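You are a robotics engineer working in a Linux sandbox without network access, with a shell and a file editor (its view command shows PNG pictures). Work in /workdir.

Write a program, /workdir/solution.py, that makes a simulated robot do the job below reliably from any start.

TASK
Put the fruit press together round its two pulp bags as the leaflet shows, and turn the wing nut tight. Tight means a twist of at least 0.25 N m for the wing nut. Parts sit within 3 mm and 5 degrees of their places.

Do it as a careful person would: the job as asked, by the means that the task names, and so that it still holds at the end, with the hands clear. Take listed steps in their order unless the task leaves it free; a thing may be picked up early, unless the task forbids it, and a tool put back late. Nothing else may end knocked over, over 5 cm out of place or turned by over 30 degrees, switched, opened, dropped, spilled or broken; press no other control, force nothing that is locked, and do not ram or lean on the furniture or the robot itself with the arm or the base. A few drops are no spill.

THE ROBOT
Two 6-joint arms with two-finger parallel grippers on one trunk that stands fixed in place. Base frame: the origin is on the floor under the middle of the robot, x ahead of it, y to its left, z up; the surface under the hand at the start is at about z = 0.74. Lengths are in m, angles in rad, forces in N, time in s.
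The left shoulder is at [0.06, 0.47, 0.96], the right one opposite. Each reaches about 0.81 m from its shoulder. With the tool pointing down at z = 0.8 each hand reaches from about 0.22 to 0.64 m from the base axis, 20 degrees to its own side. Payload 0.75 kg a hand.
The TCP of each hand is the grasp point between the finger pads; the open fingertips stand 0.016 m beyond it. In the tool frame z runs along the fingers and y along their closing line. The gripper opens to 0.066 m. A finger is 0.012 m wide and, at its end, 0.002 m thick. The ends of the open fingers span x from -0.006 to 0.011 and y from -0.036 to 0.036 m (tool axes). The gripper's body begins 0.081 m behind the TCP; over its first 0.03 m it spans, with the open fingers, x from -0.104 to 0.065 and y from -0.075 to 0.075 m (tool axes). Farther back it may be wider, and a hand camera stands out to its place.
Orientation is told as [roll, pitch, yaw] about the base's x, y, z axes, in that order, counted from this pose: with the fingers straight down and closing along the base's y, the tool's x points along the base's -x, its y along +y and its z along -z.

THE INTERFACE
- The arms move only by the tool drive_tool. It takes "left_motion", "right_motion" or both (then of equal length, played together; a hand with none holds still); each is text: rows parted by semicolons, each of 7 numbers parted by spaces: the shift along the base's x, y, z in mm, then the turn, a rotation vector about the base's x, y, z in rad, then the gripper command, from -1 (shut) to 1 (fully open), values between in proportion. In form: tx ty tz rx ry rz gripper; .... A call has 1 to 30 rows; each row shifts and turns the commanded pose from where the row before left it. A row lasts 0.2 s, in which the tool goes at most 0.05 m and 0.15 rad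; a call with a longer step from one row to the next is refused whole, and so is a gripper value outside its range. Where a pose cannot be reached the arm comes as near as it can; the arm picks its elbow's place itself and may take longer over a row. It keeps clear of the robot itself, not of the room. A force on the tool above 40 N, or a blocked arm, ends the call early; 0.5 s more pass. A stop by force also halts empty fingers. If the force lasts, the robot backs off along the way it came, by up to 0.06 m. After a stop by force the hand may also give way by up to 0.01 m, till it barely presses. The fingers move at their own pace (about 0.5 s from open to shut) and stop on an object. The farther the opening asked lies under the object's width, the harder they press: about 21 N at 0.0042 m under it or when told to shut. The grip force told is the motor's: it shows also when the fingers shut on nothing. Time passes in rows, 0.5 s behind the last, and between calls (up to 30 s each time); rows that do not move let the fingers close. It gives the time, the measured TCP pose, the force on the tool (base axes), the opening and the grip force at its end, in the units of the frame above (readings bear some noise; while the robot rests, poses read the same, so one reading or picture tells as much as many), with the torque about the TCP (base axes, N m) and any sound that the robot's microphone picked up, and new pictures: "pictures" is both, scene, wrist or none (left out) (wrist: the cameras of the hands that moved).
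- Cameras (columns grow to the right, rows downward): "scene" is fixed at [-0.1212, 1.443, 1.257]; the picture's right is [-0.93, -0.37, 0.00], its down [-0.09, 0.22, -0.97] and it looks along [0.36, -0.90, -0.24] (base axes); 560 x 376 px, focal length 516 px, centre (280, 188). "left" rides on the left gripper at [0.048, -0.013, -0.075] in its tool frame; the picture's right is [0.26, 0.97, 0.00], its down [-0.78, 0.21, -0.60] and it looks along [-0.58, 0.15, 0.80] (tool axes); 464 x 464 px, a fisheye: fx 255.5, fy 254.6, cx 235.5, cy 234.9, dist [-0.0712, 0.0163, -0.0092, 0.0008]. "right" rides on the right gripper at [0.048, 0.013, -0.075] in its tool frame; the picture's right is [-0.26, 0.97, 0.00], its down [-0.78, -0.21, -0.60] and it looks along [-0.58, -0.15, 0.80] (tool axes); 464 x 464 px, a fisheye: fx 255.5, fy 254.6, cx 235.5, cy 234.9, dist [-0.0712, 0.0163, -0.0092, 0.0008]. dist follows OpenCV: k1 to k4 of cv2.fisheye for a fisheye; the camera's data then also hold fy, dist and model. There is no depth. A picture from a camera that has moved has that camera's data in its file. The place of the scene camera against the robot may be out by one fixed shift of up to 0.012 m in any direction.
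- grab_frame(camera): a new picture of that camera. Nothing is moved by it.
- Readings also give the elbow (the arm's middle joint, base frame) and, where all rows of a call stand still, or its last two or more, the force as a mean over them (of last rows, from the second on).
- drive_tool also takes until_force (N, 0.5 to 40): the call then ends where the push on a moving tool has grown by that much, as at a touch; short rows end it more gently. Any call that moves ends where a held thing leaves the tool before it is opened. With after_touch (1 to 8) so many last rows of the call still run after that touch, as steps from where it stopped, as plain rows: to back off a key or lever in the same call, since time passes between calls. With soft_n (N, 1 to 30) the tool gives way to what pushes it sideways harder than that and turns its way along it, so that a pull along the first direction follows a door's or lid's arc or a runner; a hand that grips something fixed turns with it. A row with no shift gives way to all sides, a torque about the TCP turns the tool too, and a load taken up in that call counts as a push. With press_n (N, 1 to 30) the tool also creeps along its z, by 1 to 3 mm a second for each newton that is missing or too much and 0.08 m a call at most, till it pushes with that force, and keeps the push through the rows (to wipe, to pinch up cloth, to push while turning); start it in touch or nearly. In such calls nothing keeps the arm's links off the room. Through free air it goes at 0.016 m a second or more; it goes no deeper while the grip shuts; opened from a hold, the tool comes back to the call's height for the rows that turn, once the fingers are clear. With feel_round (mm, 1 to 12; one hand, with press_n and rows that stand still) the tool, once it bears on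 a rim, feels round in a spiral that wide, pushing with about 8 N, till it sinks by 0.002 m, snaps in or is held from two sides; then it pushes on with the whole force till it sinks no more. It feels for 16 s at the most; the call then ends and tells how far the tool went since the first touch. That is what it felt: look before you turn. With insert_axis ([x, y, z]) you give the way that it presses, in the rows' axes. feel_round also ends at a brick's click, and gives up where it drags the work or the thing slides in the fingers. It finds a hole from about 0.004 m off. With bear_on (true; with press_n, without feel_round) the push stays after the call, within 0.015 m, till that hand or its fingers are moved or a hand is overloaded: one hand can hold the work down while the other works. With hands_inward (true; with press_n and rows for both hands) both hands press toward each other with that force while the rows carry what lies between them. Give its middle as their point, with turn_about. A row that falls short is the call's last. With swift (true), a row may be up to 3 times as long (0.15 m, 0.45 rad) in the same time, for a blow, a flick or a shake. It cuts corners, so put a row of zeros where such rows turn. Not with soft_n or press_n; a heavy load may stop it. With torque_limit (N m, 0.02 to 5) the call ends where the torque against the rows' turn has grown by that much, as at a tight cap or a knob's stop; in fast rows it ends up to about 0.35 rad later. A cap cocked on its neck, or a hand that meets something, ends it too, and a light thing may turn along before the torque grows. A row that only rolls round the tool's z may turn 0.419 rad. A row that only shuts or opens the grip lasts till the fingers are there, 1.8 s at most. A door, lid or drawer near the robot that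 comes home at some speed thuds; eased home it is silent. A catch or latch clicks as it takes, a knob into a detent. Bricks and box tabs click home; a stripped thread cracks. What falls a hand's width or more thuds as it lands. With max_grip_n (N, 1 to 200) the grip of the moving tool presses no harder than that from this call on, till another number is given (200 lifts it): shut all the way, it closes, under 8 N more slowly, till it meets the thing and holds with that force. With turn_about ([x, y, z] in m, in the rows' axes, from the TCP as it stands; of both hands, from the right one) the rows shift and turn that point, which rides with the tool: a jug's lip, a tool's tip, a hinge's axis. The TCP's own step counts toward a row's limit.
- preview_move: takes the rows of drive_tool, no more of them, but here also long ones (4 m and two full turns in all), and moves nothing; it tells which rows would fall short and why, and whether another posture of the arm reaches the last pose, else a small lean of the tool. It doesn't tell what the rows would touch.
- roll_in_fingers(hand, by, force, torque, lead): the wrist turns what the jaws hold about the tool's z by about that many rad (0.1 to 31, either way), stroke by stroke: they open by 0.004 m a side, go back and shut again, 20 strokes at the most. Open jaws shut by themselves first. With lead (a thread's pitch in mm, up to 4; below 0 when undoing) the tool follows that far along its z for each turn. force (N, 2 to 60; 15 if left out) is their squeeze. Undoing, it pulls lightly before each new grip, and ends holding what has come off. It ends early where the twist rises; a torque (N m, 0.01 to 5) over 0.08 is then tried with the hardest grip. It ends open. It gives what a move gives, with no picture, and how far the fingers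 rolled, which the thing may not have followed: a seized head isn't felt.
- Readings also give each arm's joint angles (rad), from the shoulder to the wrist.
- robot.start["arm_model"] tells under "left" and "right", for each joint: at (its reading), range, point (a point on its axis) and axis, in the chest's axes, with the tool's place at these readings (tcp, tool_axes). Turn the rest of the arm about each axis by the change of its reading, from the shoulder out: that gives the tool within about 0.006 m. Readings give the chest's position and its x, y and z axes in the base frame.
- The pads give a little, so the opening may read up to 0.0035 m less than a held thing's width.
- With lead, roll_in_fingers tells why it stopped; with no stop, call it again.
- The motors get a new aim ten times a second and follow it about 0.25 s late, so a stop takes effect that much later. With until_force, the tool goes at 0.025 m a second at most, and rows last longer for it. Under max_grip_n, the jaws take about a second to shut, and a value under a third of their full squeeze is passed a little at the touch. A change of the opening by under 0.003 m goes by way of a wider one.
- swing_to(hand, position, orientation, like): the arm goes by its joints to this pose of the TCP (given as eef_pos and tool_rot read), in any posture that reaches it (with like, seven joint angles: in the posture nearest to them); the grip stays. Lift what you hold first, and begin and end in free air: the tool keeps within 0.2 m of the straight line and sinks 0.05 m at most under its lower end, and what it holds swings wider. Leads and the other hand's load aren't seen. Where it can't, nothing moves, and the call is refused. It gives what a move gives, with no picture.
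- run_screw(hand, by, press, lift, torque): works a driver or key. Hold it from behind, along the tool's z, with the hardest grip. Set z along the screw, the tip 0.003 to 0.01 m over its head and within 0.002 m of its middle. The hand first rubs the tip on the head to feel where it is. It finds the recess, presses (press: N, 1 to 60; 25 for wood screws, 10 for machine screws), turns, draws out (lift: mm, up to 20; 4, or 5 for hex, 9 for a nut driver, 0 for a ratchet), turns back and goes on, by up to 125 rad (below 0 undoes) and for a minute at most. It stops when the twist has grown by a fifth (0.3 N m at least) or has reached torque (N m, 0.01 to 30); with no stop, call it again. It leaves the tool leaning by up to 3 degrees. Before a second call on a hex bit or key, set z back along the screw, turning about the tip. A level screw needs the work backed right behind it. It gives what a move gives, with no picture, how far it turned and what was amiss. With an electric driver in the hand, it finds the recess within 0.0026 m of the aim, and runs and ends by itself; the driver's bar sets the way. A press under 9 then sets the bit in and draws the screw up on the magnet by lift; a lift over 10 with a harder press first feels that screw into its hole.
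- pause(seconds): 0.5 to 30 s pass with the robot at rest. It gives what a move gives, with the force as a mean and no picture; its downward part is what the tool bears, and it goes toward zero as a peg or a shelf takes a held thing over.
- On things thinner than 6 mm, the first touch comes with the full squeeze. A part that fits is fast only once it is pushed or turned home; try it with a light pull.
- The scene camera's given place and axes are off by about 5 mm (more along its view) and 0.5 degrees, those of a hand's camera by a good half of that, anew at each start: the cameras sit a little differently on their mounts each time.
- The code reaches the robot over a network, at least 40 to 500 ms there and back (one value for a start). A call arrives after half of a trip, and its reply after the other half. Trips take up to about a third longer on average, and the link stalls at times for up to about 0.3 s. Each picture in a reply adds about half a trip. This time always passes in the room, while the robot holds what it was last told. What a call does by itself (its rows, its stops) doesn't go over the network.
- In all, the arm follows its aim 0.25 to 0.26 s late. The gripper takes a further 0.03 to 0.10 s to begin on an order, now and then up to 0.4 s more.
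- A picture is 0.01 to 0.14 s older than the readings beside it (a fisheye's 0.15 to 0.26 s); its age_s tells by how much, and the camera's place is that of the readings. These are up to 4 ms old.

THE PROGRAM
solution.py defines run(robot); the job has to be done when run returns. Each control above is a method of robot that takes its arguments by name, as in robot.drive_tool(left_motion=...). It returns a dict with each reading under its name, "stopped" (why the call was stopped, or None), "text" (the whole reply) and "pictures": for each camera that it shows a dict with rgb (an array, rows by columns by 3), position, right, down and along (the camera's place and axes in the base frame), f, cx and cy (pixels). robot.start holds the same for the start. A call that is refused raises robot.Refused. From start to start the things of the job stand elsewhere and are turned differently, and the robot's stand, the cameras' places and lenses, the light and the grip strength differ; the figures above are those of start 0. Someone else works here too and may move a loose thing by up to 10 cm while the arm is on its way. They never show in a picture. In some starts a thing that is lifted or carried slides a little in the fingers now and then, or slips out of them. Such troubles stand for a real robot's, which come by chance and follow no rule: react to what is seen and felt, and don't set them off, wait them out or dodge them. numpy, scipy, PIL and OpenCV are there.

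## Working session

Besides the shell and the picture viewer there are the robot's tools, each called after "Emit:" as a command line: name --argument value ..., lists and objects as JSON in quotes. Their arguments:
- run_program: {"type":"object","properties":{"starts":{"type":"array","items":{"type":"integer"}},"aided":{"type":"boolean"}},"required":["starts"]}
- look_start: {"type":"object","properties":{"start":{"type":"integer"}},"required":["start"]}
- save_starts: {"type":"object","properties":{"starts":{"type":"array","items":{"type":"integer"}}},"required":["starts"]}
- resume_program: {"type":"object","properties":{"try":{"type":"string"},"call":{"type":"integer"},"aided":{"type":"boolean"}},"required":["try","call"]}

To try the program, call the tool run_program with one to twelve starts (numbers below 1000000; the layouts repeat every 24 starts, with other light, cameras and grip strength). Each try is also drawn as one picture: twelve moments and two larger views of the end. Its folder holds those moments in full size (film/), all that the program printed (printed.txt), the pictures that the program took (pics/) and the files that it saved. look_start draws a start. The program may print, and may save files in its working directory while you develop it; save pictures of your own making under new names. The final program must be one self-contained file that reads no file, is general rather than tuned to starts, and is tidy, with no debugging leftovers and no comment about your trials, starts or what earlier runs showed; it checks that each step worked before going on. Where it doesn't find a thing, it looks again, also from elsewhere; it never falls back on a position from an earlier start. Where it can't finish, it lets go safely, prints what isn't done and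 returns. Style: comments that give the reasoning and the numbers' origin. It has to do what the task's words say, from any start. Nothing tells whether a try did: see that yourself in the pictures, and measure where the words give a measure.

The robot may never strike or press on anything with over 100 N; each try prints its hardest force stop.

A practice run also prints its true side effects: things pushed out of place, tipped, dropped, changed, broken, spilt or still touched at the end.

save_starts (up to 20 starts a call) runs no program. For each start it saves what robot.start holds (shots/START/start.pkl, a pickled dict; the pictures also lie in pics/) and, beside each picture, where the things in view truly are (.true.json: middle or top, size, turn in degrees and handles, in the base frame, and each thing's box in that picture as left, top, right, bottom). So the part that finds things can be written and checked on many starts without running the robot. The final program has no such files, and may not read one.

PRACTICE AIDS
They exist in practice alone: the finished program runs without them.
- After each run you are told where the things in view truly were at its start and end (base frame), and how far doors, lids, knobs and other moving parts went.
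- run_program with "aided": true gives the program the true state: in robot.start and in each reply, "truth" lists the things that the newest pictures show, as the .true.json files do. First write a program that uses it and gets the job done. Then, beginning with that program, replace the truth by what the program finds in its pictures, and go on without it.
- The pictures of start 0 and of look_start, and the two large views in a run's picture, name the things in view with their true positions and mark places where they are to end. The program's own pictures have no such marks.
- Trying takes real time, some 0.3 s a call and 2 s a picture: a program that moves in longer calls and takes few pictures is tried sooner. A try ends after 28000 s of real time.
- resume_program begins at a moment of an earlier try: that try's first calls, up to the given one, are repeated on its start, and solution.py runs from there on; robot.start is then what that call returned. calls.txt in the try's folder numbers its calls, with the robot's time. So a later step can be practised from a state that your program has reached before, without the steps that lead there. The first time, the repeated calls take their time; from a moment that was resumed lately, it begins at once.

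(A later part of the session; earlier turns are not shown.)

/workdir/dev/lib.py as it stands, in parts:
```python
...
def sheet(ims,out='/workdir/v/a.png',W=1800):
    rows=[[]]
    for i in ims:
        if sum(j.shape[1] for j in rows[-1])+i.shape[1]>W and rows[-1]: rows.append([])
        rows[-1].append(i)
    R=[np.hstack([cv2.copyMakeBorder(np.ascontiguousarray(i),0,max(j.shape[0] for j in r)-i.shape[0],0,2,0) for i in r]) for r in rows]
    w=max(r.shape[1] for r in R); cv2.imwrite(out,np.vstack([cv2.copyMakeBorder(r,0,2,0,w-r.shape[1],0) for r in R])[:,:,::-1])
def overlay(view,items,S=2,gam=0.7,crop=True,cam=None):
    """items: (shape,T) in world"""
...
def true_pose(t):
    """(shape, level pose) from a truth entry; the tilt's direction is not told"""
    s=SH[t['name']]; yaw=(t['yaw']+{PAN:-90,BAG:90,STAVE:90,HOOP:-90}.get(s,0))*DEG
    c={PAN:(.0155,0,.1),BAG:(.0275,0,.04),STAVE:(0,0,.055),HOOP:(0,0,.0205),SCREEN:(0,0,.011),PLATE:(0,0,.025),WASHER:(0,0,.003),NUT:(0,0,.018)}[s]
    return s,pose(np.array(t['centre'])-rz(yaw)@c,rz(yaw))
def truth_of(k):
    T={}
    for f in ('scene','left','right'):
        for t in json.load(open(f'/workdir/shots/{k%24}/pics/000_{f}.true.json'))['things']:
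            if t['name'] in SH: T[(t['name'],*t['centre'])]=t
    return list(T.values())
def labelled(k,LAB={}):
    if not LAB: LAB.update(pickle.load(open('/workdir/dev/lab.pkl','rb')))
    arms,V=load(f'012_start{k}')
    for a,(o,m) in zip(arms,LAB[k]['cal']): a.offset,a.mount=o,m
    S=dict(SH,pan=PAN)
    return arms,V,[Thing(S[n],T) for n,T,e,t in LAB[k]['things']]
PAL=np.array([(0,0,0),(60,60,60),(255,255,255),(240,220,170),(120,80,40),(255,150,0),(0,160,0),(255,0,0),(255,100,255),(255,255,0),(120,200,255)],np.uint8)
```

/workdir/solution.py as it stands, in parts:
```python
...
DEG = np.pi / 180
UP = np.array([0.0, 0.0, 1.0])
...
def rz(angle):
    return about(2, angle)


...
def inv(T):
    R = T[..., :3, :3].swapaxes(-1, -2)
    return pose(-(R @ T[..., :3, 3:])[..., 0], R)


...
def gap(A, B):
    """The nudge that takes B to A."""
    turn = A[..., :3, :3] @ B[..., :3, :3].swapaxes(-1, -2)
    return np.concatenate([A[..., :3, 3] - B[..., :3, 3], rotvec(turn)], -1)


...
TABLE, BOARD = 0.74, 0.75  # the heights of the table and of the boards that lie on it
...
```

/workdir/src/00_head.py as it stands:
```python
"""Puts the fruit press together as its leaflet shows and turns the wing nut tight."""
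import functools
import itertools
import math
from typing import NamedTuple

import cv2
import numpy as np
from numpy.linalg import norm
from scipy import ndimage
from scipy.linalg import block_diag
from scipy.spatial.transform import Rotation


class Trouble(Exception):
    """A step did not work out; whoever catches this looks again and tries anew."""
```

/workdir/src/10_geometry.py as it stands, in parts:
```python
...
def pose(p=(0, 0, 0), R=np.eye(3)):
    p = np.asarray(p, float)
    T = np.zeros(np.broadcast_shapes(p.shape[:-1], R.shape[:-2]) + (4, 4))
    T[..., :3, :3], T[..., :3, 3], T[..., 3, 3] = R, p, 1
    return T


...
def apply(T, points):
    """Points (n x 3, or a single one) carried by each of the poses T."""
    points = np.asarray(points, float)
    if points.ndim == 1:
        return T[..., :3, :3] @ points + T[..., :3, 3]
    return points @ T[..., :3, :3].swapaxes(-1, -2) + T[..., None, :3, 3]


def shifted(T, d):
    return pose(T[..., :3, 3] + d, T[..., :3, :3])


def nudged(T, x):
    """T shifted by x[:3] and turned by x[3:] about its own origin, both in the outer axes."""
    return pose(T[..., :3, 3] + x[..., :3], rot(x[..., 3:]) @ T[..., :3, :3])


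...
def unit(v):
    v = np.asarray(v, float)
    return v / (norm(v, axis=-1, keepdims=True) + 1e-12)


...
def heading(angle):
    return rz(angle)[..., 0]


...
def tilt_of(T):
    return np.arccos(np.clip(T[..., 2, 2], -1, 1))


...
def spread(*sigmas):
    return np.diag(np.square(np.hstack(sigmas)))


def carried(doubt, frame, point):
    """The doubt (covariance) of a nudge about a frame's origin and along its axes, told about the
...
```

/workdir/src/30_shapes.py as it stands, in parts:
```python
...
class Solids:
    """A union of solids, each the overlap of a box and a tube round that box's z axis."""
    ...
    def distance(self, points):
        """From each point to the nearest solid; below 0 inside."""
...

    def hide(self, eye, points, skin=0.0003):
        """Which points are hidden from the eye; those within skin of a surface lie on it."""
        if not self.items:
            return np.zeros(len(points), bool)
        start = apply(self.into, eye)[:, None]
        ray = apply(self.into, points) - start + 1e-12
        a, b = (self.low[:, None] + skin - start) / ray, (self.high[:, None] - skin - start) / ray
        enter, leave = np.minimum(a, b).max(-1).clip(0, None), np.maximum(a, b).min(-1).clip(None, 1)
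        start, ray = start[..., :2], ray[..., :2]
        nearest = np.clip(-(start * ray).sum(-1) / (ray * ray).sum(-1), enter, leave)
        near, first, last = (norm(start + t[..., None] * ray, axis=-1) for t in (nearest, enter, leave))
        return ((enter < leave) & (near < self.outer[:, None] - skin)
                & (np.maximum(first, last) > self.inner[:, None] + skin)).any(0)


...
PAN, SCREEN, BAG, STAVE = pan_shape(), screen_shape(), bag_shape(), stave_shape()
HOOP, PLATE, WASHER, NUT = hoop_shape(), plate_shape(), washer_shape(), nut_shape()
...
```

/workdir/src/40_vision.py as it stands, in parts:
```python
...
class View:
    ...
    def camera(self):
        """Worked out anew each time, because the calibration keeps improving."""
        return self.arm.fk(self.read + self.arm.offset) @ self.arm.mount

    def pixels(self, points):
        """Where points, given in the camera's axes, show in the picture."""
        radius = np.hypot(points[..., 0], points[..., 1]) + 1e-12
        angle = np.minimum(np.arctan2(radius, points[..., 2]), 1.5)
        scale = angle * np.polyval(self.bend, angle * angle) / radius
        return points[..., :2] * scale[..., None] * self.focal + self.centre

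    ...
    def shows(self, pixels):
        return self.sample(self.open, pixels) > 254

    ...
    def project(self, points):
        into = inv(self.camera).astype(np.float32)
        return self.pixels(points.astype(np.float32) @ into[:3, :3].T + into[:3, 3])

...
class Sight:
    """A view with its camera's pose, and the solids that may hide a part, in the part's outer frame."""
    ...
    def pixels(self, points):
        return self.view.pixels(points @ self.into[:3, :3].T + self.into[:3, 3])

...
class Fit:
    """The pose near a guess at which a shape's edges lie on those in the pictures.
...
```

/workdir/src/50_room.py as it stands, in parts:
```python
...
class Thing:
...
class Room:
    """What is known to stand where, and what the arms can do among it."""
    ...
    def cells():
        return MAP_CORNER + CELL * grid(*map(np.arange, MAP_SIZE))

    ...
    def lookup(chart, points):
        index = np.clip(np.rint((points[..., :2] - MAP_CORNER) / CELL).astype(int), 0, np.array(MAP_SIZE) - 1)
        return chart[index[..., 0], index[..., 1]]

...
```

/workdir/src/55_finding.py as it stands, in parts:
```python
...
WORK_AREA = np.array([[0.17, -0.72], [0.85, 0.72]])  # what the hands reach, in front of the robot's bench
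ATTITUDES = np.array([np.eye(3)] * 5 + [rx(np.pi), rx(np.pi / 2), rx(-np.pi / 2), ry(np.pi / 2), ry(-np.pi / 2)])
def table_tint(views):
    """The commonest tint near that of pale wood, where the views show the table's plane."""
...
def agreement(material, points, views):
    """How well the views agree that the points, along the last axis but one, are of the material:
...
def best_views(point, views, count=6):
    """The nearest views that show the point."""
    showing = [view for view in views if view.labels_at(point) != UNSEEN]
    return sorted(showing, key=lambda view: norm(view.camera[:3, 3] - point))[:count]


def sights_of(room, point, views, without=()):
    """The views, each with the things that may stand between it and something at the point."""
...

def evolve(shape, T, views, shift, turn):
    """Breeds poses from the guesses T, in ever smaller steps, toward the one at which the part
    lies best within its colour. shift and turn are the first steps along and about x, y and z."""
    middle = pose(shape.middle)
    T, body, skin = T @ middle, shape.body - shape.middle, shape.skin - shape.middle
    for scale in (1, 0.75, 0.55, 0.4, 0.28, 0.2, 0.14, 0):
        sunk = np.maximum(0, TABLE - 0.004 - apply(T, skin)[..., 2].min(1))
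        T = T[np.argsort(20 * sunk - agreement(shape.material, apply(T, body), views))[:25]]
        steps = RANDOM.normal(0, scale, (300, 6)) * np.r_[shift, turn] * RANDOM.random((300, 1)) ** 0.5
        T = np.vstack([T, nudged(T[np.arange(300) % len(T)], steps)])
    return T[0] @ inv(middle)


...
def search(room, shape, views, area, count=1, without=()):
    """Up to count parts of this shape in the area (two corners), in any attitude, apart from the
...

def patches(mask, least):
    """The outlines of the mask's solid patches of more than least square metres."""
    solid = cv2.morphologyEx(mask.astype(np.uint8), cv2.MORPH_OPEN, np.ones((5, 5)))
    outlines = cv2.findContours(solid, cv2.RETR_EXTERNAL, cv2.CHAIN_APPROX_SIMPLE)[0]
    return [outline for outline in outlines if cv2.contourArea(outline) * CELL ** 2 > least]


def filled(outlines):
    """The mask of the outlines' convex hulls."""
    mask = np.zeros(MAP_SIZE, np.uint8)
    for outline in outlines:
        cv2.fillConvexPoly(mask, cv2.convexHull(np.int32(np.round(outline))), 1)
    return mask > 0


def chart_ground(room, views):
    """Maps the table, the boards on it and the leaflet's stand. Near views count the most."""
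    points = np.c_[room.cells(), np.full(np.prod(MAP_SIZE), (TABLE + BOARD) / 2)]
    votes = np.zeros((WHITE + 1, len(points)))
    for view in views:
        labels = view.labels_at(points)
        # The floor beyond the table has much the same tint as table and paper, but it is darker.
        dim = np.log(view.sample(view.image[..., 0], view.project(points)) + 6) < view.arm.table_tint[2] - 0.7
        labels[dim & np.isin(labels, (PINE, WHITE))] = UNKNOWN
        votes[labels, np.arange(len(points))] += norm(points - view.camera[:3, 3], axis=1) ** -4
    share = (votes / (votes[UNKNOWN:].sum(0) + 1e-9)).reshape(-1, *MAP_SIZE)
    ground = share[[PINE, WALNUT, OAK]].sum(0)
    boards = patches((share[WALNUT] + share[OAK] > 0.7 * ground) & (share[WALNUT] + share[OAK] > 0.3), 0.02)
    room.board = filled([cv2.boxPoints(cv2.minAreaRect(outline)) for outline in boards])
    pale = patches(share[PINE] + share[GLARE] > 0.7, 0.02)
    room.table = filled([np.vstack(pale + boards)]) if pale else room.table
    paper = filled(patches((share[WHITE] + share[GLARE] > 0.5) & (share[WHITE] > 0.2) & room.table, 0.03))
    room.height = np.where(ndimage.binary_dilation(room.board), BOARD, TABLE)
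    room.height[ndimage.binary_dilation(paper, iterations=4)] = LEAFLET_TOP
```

View /workdir/v/a.png

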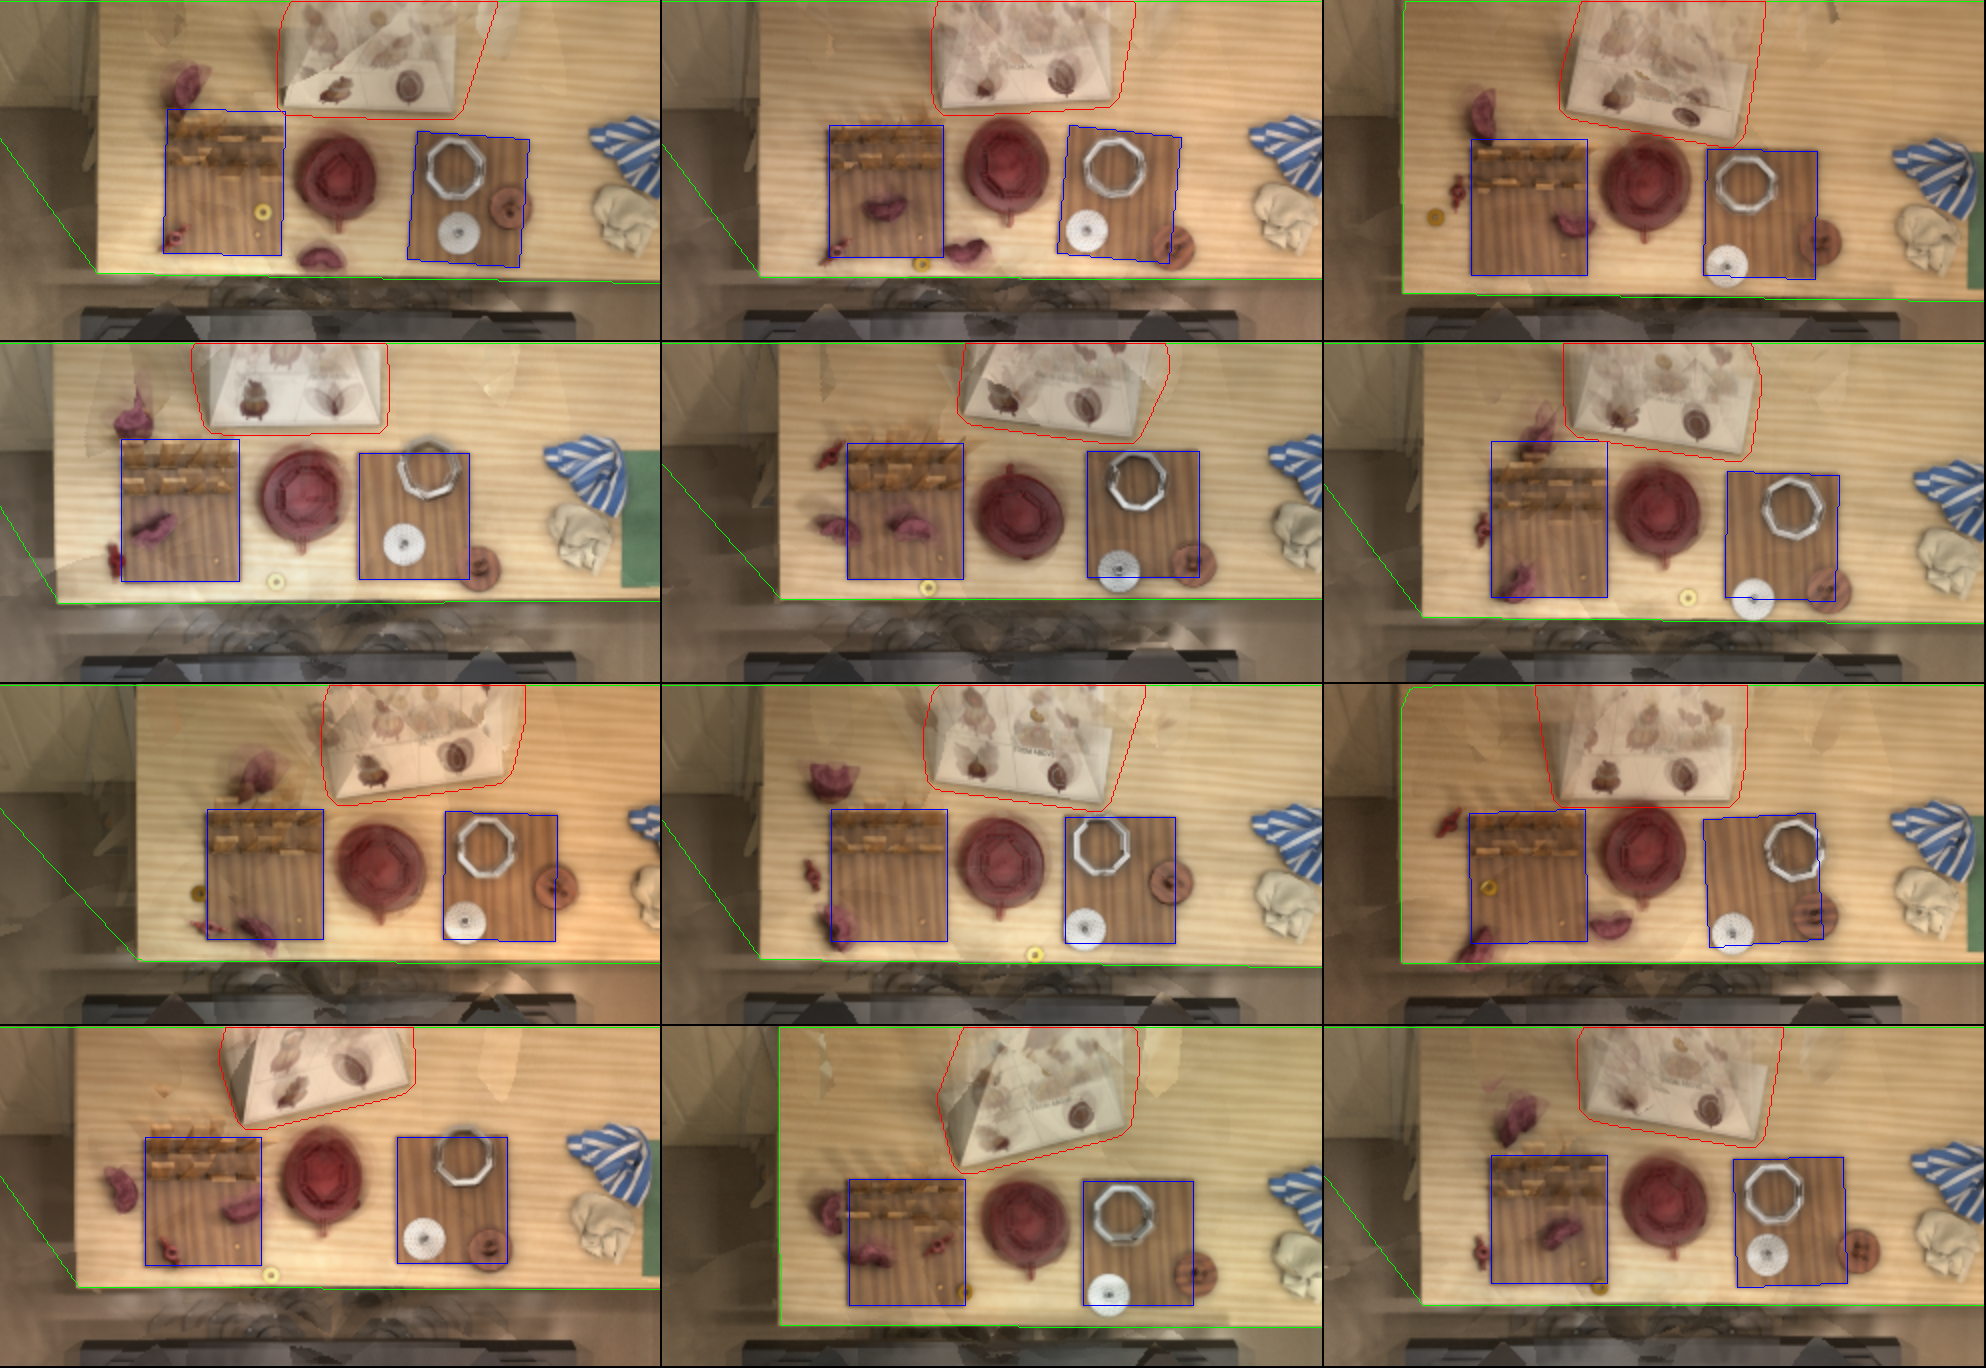

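```bash
cd /workdir && python - <<'E'
s=open('src/55_finding.py').read()
s=s.replace('''    pale = patches(share[PINE] + share[GLARE] > 0.7, 0.02)
    room.table = filled([np.vstack(pale + boards)]) if pale else room.table
''','''    pale = patches((share[PINE] + share[GLARE] + share[WHITE] > 0.7) | ndimage.binary_dilation(room.board), 0.1)
    room.table = filled([max(pale, key=cv2.contourArea)]) if pale else room.table
''')
open('src/55_finding.py','w').write(s)
E
cat > dev/t2.py <<'E'
exec(open('/workdir/dev/lib.py').read())
ks=[int(a) for a in sys.argv[1:]] or range(120,132)
for k in ks:
    arms,V,things=labelled(k); room=Room(arms); t=time.time()
    for a in arms: a.table_tint=table_tint([v for v in V if v.arm is a])
    chart_ground(room,V); room.things=[things[0]]; out='%d tab %.2f %.2f|'%(k,room.cells()[room.table.ravel()][:,1].max(),room.cells()[room.table.ravel()][:,0].min())
    for sh,n in((BAG,2),(STAVE,8),(PLATE,1),(HOOP,1),(SCREEN,1),(NUT,1),(WASHER,1)):
        t=time.time(); F=search(room,sh,V,WORK_AREA,n); out+=' %s(%.0fs)'%(sh.name[-4:],time.time()-t)
        for f in F:
            e=min((norm(apply(f.T,sh.middle)-th.middle),min(norm(gap(f.T@A,th.T)[3:]) for A in sh.alike)) for th in things if th.shape is sh)
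            out+=' %.2f'%f.quality+('' if e[0]<.003 and e[1]<.14 else '[!%.0fmm %.0fd]'%(e[0]*1e3,e[1]/DEG))
            room.things.append(Thing(sh,f.T))
        out+=' MISS'*(n-len(F))
    print(out,flush=True)
E
(python dev/t2.py 120 121 122 123 124 125 > v/o1.txt &  python dev/t2.py 126 127 128 129 130 131 > v/o2.txt; wait); cat v/o1.txt v/o2.txt
```

```text
120 tab 0.59 0.10|  bag(1s) 0.49 MISS tave(2s) 0.67 0.62 0.58[!6mm 5d] 0.57 0.56[!11mm 3d] 0.52 0.47[!11mm 3d] MISS late(0s) 0.82 hoop(0s) 0.61[!4mm 1d] reen(1s) 0.45[!405mm 80d]  nut(1s) 0.37[!449mm 109d] sher(2s) 0.54
121 tab 0.89 0.10|  bag(1s) 0.55 0.46 tave(2s) 0.68 0.58 0.55 0.55[!10mm 10d] 0.53 0.49[!11mm 2d] 0.42 0.41[!15mm 37d] late(0s) 0.79 hoop(1s) 0.31[!337mm 147d] reen(1s) 0.37[!415mm 91d]  nut(0s) 0.86[!502mm 172d] sher(2s) 0.69
122 tab 0.64 0.10|  bag(1s) 0.64 MISS tave(2s) 0.55 0.52 0.49[!3mm 6d] 0.46 0.43 0.42[!4mm 7d] 0.34 MISS late(0s) 0.73 hoop(1s) 0.27[!227mm 92d] reen(1s) 0.29[!377mm 79d]  nut(1s) 0.42[!426mm 103d] sher(2s) 0.59
123 tab 0.89 0.10|  bag(1s) 0.48[!3mm 2d] MISS tave(2s) 0.65 0.56 0.55 0.54 0.52 0.50 0.49 0.49 late(1s) 0.78 hoop(1s) 0.39[!257mm 99d] reen(0s) 0.88  nut(1s) 0.29[!458mm 151d] sher(2s) MISS
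124 tab 0.53 0.10|  bag(1s) 0.52 0.41[!3mm 4d] tave(1s) 0.64 0.64 0.56 0.54[!12mm 1d] 0.53 0.49 0.47[!6mm 6d] 0.44[!9mm 16d] late(0s) 0.73 hoop(1s) 0.35[!359mm 49d] reen(1s) 0.37[!439mm 24d]  nut(1s) 0.47[!465mm 123d] sher(2s) 0.43
125 tab 0.59 0.10|  bag(1s) 0.39 0.35 tave(2s) 0.67 0.63 0.61[!7mm 5d] 0.59 0.56 0.53 0.46 0.42 late(1s) 0.77 hoop(1s) 0.32[!397mm 100d] reen(1s) 0.28[!442mm 70d]  nut(1s) 0.36[!400mm 91d] sher(1s) 0.49
126 tab 0.52 0.10|  bag(1s) 0.45 MISS tave(2s) 0.64 0.62 0.61 0.59 0.58 0.56 0.49 0.33 late(1s) 0.81 hoop(1s) 0.33[!374mm 77d] reen(1s) 0.41[!459mm 81d]  nut(1s) 0.33[!413mm 97d] sher(1s) 0.74
127 tab 0.58 0.10|  bag(1s) 0.30[!19mm 165d] 0.29[!8mm 19d] tave(2s) 0.66 0.65 0.63 0.61 0.52 0.51 0.51 0.42[!4mm 19d] late(0s) 0.82 hoop(1s) 0.62 reen(1s) 0.31[!386mm 79d]  nut(1s) 0.39[!446mm 105d] sher(1s) 0.63
128 tab 0.63 0.10|  bag(1s) 0.47 0.40 tave(2s) 0.65 0.63 0.57 0.56 0.55 0.54[!5mm 13d] 0.40 0.37[!3mm 14d] late(1s) MISS hoop(1s) 0.32[!493mm 96d] reen(1s) 0.31[!402mm 72d]  nut(1s) 0.46[!484mm 133d] sher(1s) 0.81
129 tab 0.64 0.29|  bag(1s) 0.51 0.34 tave(2s) 0.57 0.55 0.51[!14mm 3d] 0.49 0.49[!4mm 3d] 0.47 0.41[!4mm 7d] 0.35 late(0s) 0.77 hoop(1s) 0.49[!247mm 111d] reen(0s) 0.84  nut(1s) 0.38[!415mm 64d] sher(1s) MISS
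130 tab 0.53 0.10|  bag(1s) 0.42 0.25[!17mm 166d] tave(2s) 0.55 0.50 0.50 0.48 0.46 0.44 0.42 0.42 late(1s) 0.80 hoop(0s) 0.60 reen(1s) 0.41[!496mm 116d]  nut(1s) 0.38[!183mm 98d] sher(1s) 0.85
131 tab 0.89 0.10|  bag(1s) 0.39 MISS tave(2s) 0.58[!4mm 3d] 0.57 0.48 0.48 0.45 0.43 0.41 0.40 late(0s) 0.81 hoop(1s) 0.34[!340mm 113d] reen(1s) 0.38[!344mm 126d]  nut(1s) 0.38[!464mm 107d] sher(1s) 0.68
```

```bash
cd /workdir && python - <<'E'
s=open('src/55_finding.py').read()
s=s.replace('''    pale = patches((share[PINE] + share[GLARE] + share[WHITE] > 0.7) | ndimage.binary_dilation(room.board), 0.1)
    room.table = filled([max(pale, key=cv2.contourArea)]) if pale else room.table
''','''    beside = ndimage.binary_dilation(room.board, iterations=6)
    pale = [outline for outline in patches(share[PINE] + share[GLARE] > 0.7, 0.002)
            if (filled([outline]) & beside).any()]
    room.table = filled([np.vstack(pale + boards)]) if pale else room.table
''')
i=s.index('def evolve('); j=s.index('def patches(')
s=s[:i]+'''def unexplained(room, material, views, without=()):
    """Copies of the views that are blind where known things of this material show."""
    hulls = [hull for thing in room.things if thing.shape.material == material and thing not in without
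             for hull in apply(thing.T, thing.shape.bulk.corners(0.004).reshape(-1, 3)).reshape(-1, 24, 3)]
    copies = []
    for view in views:
        covered, view = np.zeros_like(view.labels), copy.copy(view)
        for hull in hulls:
            cv2.fillConvexPoly(covered, cv2.convexHull(np.int32(view.project(hull))), 1)
        view.labels = np.where(covered & (view.labels == material), np.uint8(UNSEEN), view.labels)
        copies.append(view)
    return copies


def oddness(room, shape, T):
    """A price for poses that things seldom take: sunk in the ground, afloat, or not upright."""
    skin = apply(T, shape.skin)
    afloat = (skin[..., 2] - room.lookup(room.height, skin)).min(-1)
    sunk = (room.lookup(room.lowest, skin) - skin[..., 2]).max(-1)
    upright = (T[..., None, 2, :3] * shape.alike[:, :3, 2]).sum(-1).max(-1)
    return 30 * np.maximum(0, sunk - 0.003) + np.clip(20 * (afloat - 0.002), 0, 0.2) + 0.1 * np.minimum(1, 1 - upright) ** 0.5


def evolve(T, pivot, worth, shift, turn):
    """Breeds poses from the guesses T, in ever smaller steps, toward the one of the greatest worth.
    shift and turn are the first steps along x, y and z and about these axes through the pivot."""
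    for scale in (1, 0.75, 0.55, 0.4, 0.28, 0.2, 0.14, 0):
        T = T[np.argsort(-worth(T))[:25]]
        steps = RANDOM.normal(0, scale, (300, 6)) * np.r_[shift, turn] * RANDOM.random((300, 6)) ** 2
        T = np.vstack([T, nudged(T[np.arange(300) % len(T)] @ pose(pivot), steps) @ pose(-pivot)])
    return T[0]


def fitted(room, shape, T, views, without=(), shift=0.004, turn=0.15):
    """The fit near T to the nearest views. Its quality is high only if both edges and colour agree."""
    middle = apply(T, shape.middle)
    views = best_views(middle, views)
    doubt = carried(spread([shift] * 3, [turn] * 3), pose(middle), T[:3, 3])
    fit = Fit(shape, T, doubt, sights_of(room, middle, views, without), widths=(3, 2.5, 2, 1.5, 1, 0.8))
    fit.colour = agreement(shape.material, apply(fit.T, shape.body), views)
    fit.quality = fit.score * fit.count / (fit.count + 30) * max(fit.colour, 0)
    return fit


def search(room, shape, views, area, count=1, without=()):
    """Up to count parts of this shape in the area (two corners), in any attitude, apart from the
    known things. Spots that many views show in the right colour are where the guesses start."""
    views = unexplained(room, shape.material, views, without)
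    low, high = np.r_[area[0], TABLE], np.r_[area[1], BOARD + 2 * shape.middle[2] + 0.01]
    spots = RANDOM.uniform(low, high, (int(np.prod(high - low) / (0.15 * shape.reach) ** 3 + 5000), 3))
    spots = spots[room.lookup(room.table, spots) & (room.lookup(room.height, spots) <= BOARD)]
    spots = spots[agreement(shape.material, spots[:, None], views) > 0.1]
    spots = spots[room.distance(spots, without, ground=False) > 0.004]
    if not len(spots):
        return []
    R = rz(RANDOM.uniform(0, 2 * np.pi, 5000)) @ RANDOM.choice(ATTITUDES, 5000)
    at = RANDOM.choice(spots, 5000) - np.einsum("nij,nj->ni", R, RANDOM.choice(shape.body, 5000))
    at[:, 2] = room.lookup(room.height, at + R @ shape.middle) - (R[:, 2] @ shape.skin.T).min(1)
    guesses = pose(at, R)
    guesses = guesses[np.argsort(oddness(room, shape, guesses)
                                 - agreement(shape.material, apply(guesses, shape.body[:16]), views))]
    fits = []
    for _ in range(2 * count + 4):
        if not len(guesses) or sum(fit.quality > SURE for fit in fits) >= count:
            break
        middles = apply(guesses, shape.middle)
        away, seen = norm(middles - middles[0], axis=1), best_views(middles[0], views)
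        T = evolve(guesses[away < 0.025][:300], shape.middle,
                   lambda T: agreement(shape.material, apply(T, shape.body), seen) - oddness(room, shape, T),
                   [0.02, 0.02, 0.01], [0.4, 0.4, 0.8])
        fit = fitted(room, shape, T, views, without)
        fit.quality *= 1 - oddness(room, shape, fit.T)
        rivals = [other for other in fits if shape.bulk.distance(apply(inv(other.T) @ fit.T, shape.body)).min() < 0.003]
        if fit.quality > max([LIKELY] + [other.quality for other in rivals]):
            fits = [other for other in fits if other not in rivals] + [fit]
        depth = shape.bulk.distance(apply(inv(fit.T) @ guesses, shape.body[:8]).reshape(-1, 3)).reshape(-1, 8).min(1)
        guesses = guesses[(away > 0.02) & ((depth > 0.005) | (fit not in fits))]
    return sorted(fits, key=lambda fit: -fit.quality)[:count]


LIKELY, SURE = 0.25, 0.5


'''+s[j:]
s=s.replace("    room.height[ndimage","    room.lowest = np.where(ndimage.binary_erosion(room.board, iterations=3), BOARD, TABLE)\n    room.height[ndimage")
open('src/55_finding.py','w').write(s)
s=open('src/30_shapes.py').read()
s=s.replace('''    def hide(self''','''    def corners(self, margin):
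        """For each solid, 24 points whose convex hull takes it in with the margin."""
        reach = np.minimum(self.outer + margin, 1)[:, None, None] * heading(np.arange(12) * np.pi / 6 + 0.2)
        points = np.concatenate([reach - UP, reach + UP], 1).clip(self.low[:, None] - margin, self.high[:, None] + margin)
        return apply(inv(self.into), points)

    def hide(self''')
open('src/30_shapes.py','w').write(s)
s=open('src/00_head.py').read()
s=s.replace("import functools","import copy\nimport functools")
open('src/00_head.py','w').write(s)
E
(python dev/t2.py 120 121 122 123 124 125 > v/o1.txt &  python dev/t2.py 126 127 128 129 130 131 > v/o2.txt; wait); cat v/o1.txt v/o2.txt
```

```text
120 tab 0.58 0.24|  bag(1s) 0.47 MISS tave(2s) 0.57 0.49[!11mm 3d] 0.49 0.46 0.43[!5mm 6d] 0.40[!10mm 5d] 0.34 MISS late(0s) 0.74 hoop(1s) 0.36[!412mm 86d] reen(0s) 0.81  nut(0s) 0.58 sher(1s) 0.50
121 tab 0.61 0.25|  bag(1s) 0.51 0.39 tave(2s) 0.61[!3mm 4d] 0.57 0.57 0.51 0.50 0.49 0.47[!5mm 12d] 0.39 late(0s) 0.74 hoop(1s) 0.45[!430mm 59d] reen(0s) 0.72  nut(0s) 0.64[!3mm 2d] sher(1s) 0.63
122 tab 0.63 0.20|  bag(1s) 0.54 MISS tave(2s) 0.54[!5mm 7d] 0.51 0.49 0.47 0.45 0.40[!4mm 6d] 0.30 MISS late(0s) 0.65 hoop(1s) MISS reen(0s) 0.82  nut(1s) 0.67 sher(1s) 0.57
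123 tab 0.69 0.29|  bag(1s) 0.46 MISS tave(2s) 0.56 0.49 0.46[!3mm 18d] 0.45 0.43 0.37[!13mm 39d] 0.32[!6mm 74d] 0.26[!7mm 14d] late(0s) 0.75 hoop(1s) 0.42[!440mm 22d] reen(0s) 0.79  nut(1s) 0.76 sher(2s) MISS
124 tab 0.53 0.31|  bag(1s) 0.47 0.38[!3mm 4d] tave(2s) 0.58 0.51 0.48 0.48 0.46 0.45 0.43[!4mm 1d] 0.41[!4mm 9d] late(0s) 0.64 hoop(0s) 0.61[!454mm 59d] reen(0s) 0.83  nut(1s) 0.31 sher(1s) 0.30
125 tab 0.59 0.24|  bag(1s) 0.39 MISS tave(2s) 0.59 0.58 0.56 0.56 0.50 0.50 0.44 MISS late(0s) 0.68 hoop(1s) 0.47[!540mm 67d] reen(0s) 0.81  nut(1s) 0.71 sher(2s) 0.42
126 tab 0.48 0.25|  bag(1s) 0.38 MISS tave(2s) 0.60 0.57 0.54 0.46 0.44 0.40 0.40[!4mm 9d] 0.33 late(0s) 0.71 hoop(1s) 0.51[!443mm 53d] reen(0s) 0.73  nut(1s) 0.48 sher(1s) 0.61
127 tab 0.58 0.24|  bag(1s) 0.38[!4mm 2d] 0.30 tave(2s) 0.61 0.57 0.56 0.54 0.50 0.50 0.47 0.44 late(0s) 0.76 hoop(1s) 0.42[!395mm 19d] reen(0s) 0.75  nut(1s) 0.63 sher(1s) 0.56
128 tab 0.64 0.25|  bag(1s) 0.37[!3mm 0d] 0.34 tave(2s) 0.66 0.59 0.56 0.54 0.49 0.48 0.44 0.39 late(1s) 0.61 hoop(1s) 0.41[!506mm 84d] reen(0s) 0.75  nut(0s) 0.55 sher(1s) 0.75
129 tab 0.64 0.29|  bag(1s) 0.42[!4mm 5d] 0.30 tave(2s) 0.50 0.44 0.44 0.41 0.37[!4mm 3d] 0.32 0.30[!16mm 79d] 0.28[!7mm 22d] late(0s) 0.69 hoop(1s) MISS reen(0s) 0.82  nut(1s) 0.59 sher(2s) MISS
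130 tab 0.53 0.20|  bag(1s) 0.33 0.30 tave(2s) 0.53 0.51 0.49 0.46 0.44 0.42 0.31[!3mm 6d] MISS late(1s) 0.62 hoop(1s) MISS reen(0s) 0.72  nut(1s) 0.61 sher(2s) 0.67
131 tab 0.62 0.25|  bag(1s) 0.29 MISS tave(2s) 0.54 0.43 0.42 0.42 0.42[!4mm 1d] 0.40 0.32 0.30 late(0s) 0.68 hoop(1s) 0.34[!442mm 30d] reen(0s) 0.78  nut(0s) 0.57 sher(1s) 0.61
```

```bash
cd /workdir && cat > dev/t3.py <<'E'
exec(open('/workdir/dev/lib.py').read())
ims=[]
for k in range(120,132):
    arms,V,things=labelled(k); room=Room(arms)
    for a in arms: a.table_tint=table_tint([v for v in V if v.arm is a])
    chart_ground(room,V); room.things=things; out=str(k)
    for th in things[1:]:
        if th.shape not in (HOOP,BAG,WASHER): continue
        f=fitted(room,th.shape,th.T,V,[th]); out+=' | %s s%.2f c%.2f n%d o%.2f d%.2f'%(th.shape.name[-4:],f.score,f.colour,f.count,oddness(room,th.shape,f.T),min(norm(v.camera[:3,3]-th.middle) for v in best_views(th.middle,V)))
        if (k,th.shape) in((120,BAG),(122,BAG),(122,HOOP),(129,HOOP),(129,WASHER),(123,WASHER)) and (th.shape is not BAG or th.middle[0]>.55):
            for v in best_views(th.middle,V)[:4]:
                u=v.project(th.middle).astype(int); r=55 if th.shape is HOOP else 35; c=lambda im:cv2.resize(cv2.getRectSubPix(im,(2*r,2*r),tuple(u.tolist())),(220,220),interpolation=0)[::-1,::-1]
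                ims+=[c(v.image),c(PAL[v.labels])]
    print(out)
sheet(ims,W=1790)
E
python dev/t3.py
```

```text
120 |  bag s0.63 c0.23 n437 o0.23 d0.37 |  bag s0.74 c0.69 n659 o0.00 d0.29 | hoop s0.64 c0.67 n1164 o0.15 d0.33 | sher s0.92 c0.57 n403 o0.00 d0.34
121 |  bag s0.62 c0.68 n748 o0.09 d0.33 |  bag s0.68 c0.80 n596 o0.00 d0.32 | hoop s0.73 c0.74 n1201 o0.28 d0.32 | sher s0.89 c0.75 n324 o0.03 d0.35
122 |  bag s0.69 c0.32 n537 o0.37 d0.34 |  bag s0.72 c0.84 n571 o0.04 d0.30 | hoop s0.71 c0.71 n1133 o0.19 d0.33 | sher s0.77 c0.74 n437 o0.02 d0.38
123 |  bag s0.78 c0.10 n413 o0.37 d0.38 |  bag s0.60 c0.79 n567 o0.01 d0.30 | hoop s0.65 c0.62 n1280 o0.21 d0.37 | sher s0.86 c0.21 n433 o0.09 d0.34
124 |  bag s0.61 c0.60 n696 o0.01 d0.32 |  bag s0.64 c0.78 n654 o0.04 d0.29 | hoop s0.79 c0.68 n998 o0.27 d0.34 | sher s0.94 c0.31 n388 o0.01 d0.34
125 |  bag s0.64 c0.64 n649 o0.00 d0.32 |  bag s0.70 c0.33 n431 o0.28 d0.37 | hoop s0.63 c0.74 n1045 o0.21 d0.33 | sher s0.97 c0.50 n433 o0.06 d0.32
126 |  bag s0.57 c0.31 n525 o0.00 d0.40 |  bag s0.51 c0.77 n538 o0.00 d0.31 | hoop s0.67 c0.73 n979 o0.20 d0.33 | sher s0.82 c0.73 n432 o0.02 d0.39
127 |  bag s0.62 c0.63 n727 o0.02 d0.33 |  bag s0.69 c0.48 n503 o0.04 d0.36 | hoop s0.74 c0.70 n1074 o0.29 d0.34 | sher s0.95 c0.66 n435 o0.04 d0.36
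128 |  bag s0.64 c0.62 n690 o0.02 d0.33 |  bag s0.61 c0.67 n692 o0.12 d0.28 | hoop s0.75 c0.61 n1091 o0.28 d0.33 | sher s0.88 c0.92 n412 o0.00 d0.36
129 |  bag s0.58 c0.59 n707 o0.09 d0.32 |  bag s0.66 c0.78 n674 o0.14 d0.31 | hoop s0.81 c0.51 n1121 o0.15 d0.37 | sher s0.85 c0.21 n432 o0.26 d0.35
130 |  bag s0.59 c0.69 n701 o0.12 d0.34 |  bag s0.64 c0.48 n619 o0.07 d0.32 | hoop s0.63 c0.85 n1109 o0.29 d0.33 | sher s0.90 c0.90 n438 o0.06 d0.33
131 |  bag s0.49 c0.63 n626 o0.06 d0.32 |  bag s0.53 c0.34 n537 o0.11 d0.38 | hoop s0.62 c0.58 n1048 o0.26 d0.32 | sher s0.74 c0.94 n437 o0.05 d0.33
```

View /workdir/v/a.png

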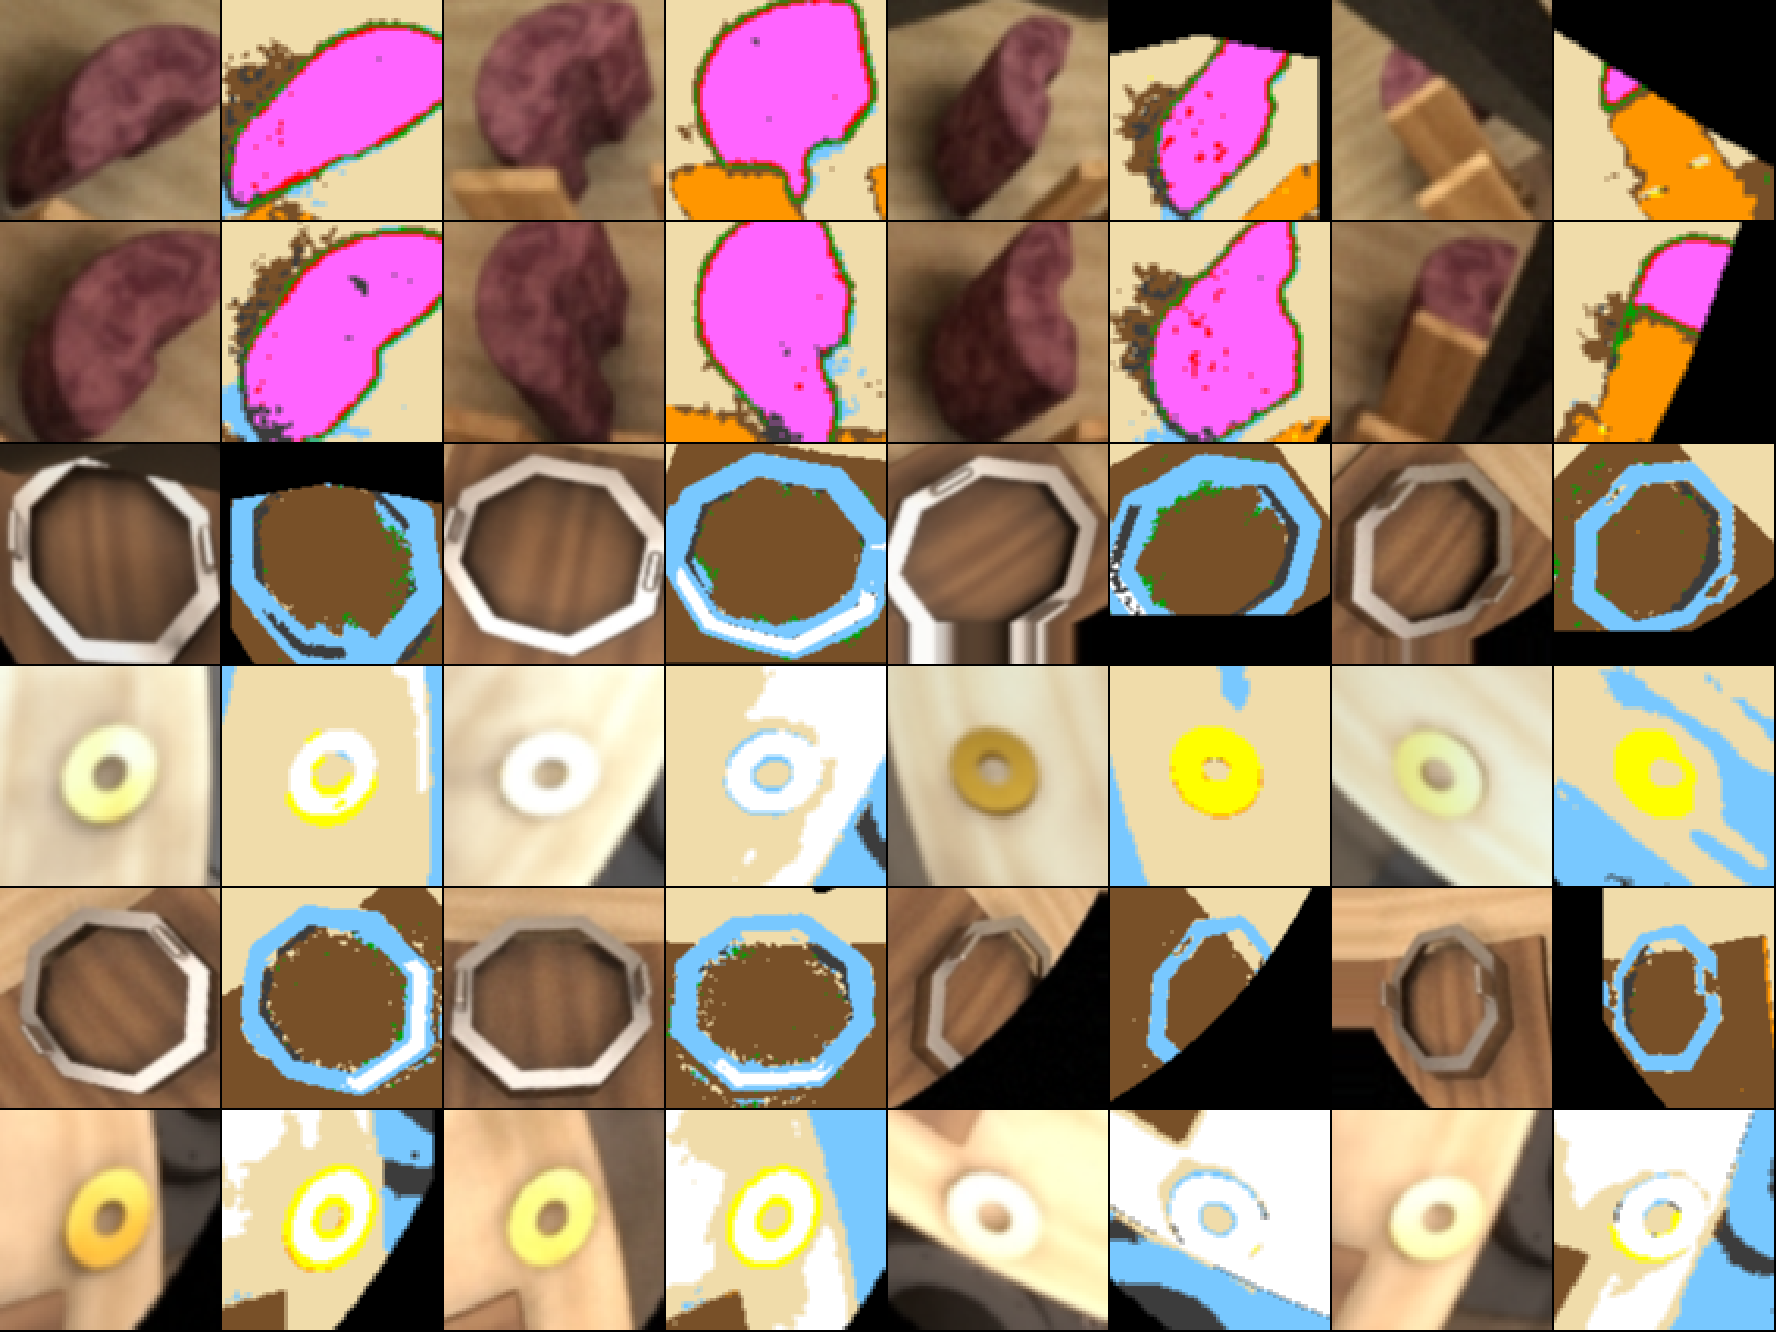

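```bash
cd /workdir && cat > dev/t4.py <<'E'
exec(open('/workdir/dev/lib.py').read())
print(HOOP.skin[:,2].min(), np.unique(HOOP.skin[:,2].round(3),return_counts=True))
for k in range(120,126):
    arms,V,things=labelled(k); room=Room(arms)
    for a in arms: a.table_tint=table_tint([v for v in V if v.arm is a])
    chart_ground(room,V); room.things=things
    print(k,' '.join('%s z%.4f t%.1f'%(th.shape.name[-4:],apply(th.T,th.shape.skin)[:,2].min(),tilt_of(th.T)/DEG) for th in things if th.shape in(HOOP,SCREEN,PLATE,PAN)), np.round([apply(th.T,th.shape.skin)[:,2].min() for th in things if th.shape is STAVE],3))
print([t for t in truth_of(122) if 'hoop' in t['name']])
E
python dev/t4.py
```

```text
0.0 (array([0.   , 0.004, 0.011, 0.018, 0.022, 0.024, 0.028, 0.032, 0.035, 0.039, 0.041]), array([13,  1,  2,  2, 32,  1,  3,  1,  1,  2,  6]))
120 pan z0.7807 t0.2 reen z0.7525 t0.7 hoop z0.7431 t3.9 late z0.7514 t0.4 [0.746 0.74  0.751 0.751 0.753 0.751 0.751 0.75 ]
121 pan z0.7788 t0.1 reen z0.7501 t0.4 hoop z0.7383 t3.8 late z0.7370 t9.7 [0.749 0.748 0.749 0.75  0.752 0.748 0.75  0.749]
122 pan z0.7785 t0.1 reen z0.7511 t0.3 hoop z0.7414 t3.2 late z0.7394 t9.0 [0.749 0.75  0.752 0.748 0.751 0.749 0.756 0.748]
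123 pan z0.7773 t0.1 reen z0.7501 t0.3 hoop z0.7407 t2.8 late z0.7379 t7.7 [0.747 0.747 0.747 0.747 0.746 0.746 0.745 0.746]
124 pan z0.7776 t0.2 reen z0.7491 t0.3 hoop z0.7371 t3.6 late z0.7448 t0.9 [0.752 0.752 0.747 0.745 0.751 0.749 0.747 0.746]
125 pan z0.7786 t0.2 reen z0.7496 t1.1 hoop z0.7416 t3.4 late z0.7468 t0.4 [0.75  0.748 0.749 0.748 0.75  0.749 0.749 0.748]
[{'name': 'basket hoop', 'centre': [0.48, -0.225, 0.77], 'size': [0.146, 0.146, 0.041], 'yaw': -90.0, 'tilt': 0, 'foot_top_z': [0.75, 0.791], 'box': [98, 185, 192, 277]}]
```

```bash
cd /workdir && cat > dev/t4.py <<'E'
exec(open('/workdir/dev/lib.py').read())
ims=[]
for k in (122,126,127,130):
    arms,V,things=labelled(k)
    th=[t for t in things if t.shape is HOOP][0]; T=true_pose([t for t in truth_of(k) if 'hoop' in t['name']][0])[1]
    dz=things[0].T[2,3]-.74
    vs=[v for v in V if v.shows(v.project(th.middle)) and norm(v.camera[:3,3]-th.middle)<.45]
    vs=sorted(vs,key=lambda v:unit(v.camera[:3,3]-th.middle)[2])[:2]
    for v in vs:
        f=Fit(HOOP,shifted(T,dz*UP),spread(.005,.005,.0005,.002,.002,.02),[Sight(v,v.camera,Solids())])
        a=overlay(v,[(HOOP,f.T)],S=4); u=(Sight(v,v.camera,Solids()).pixels(apply(f.T,HOOP.skin))); ims.append(a)
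sheet(ims,W=1900)
E
python dev/t4.py
```

```text
(no output)
```

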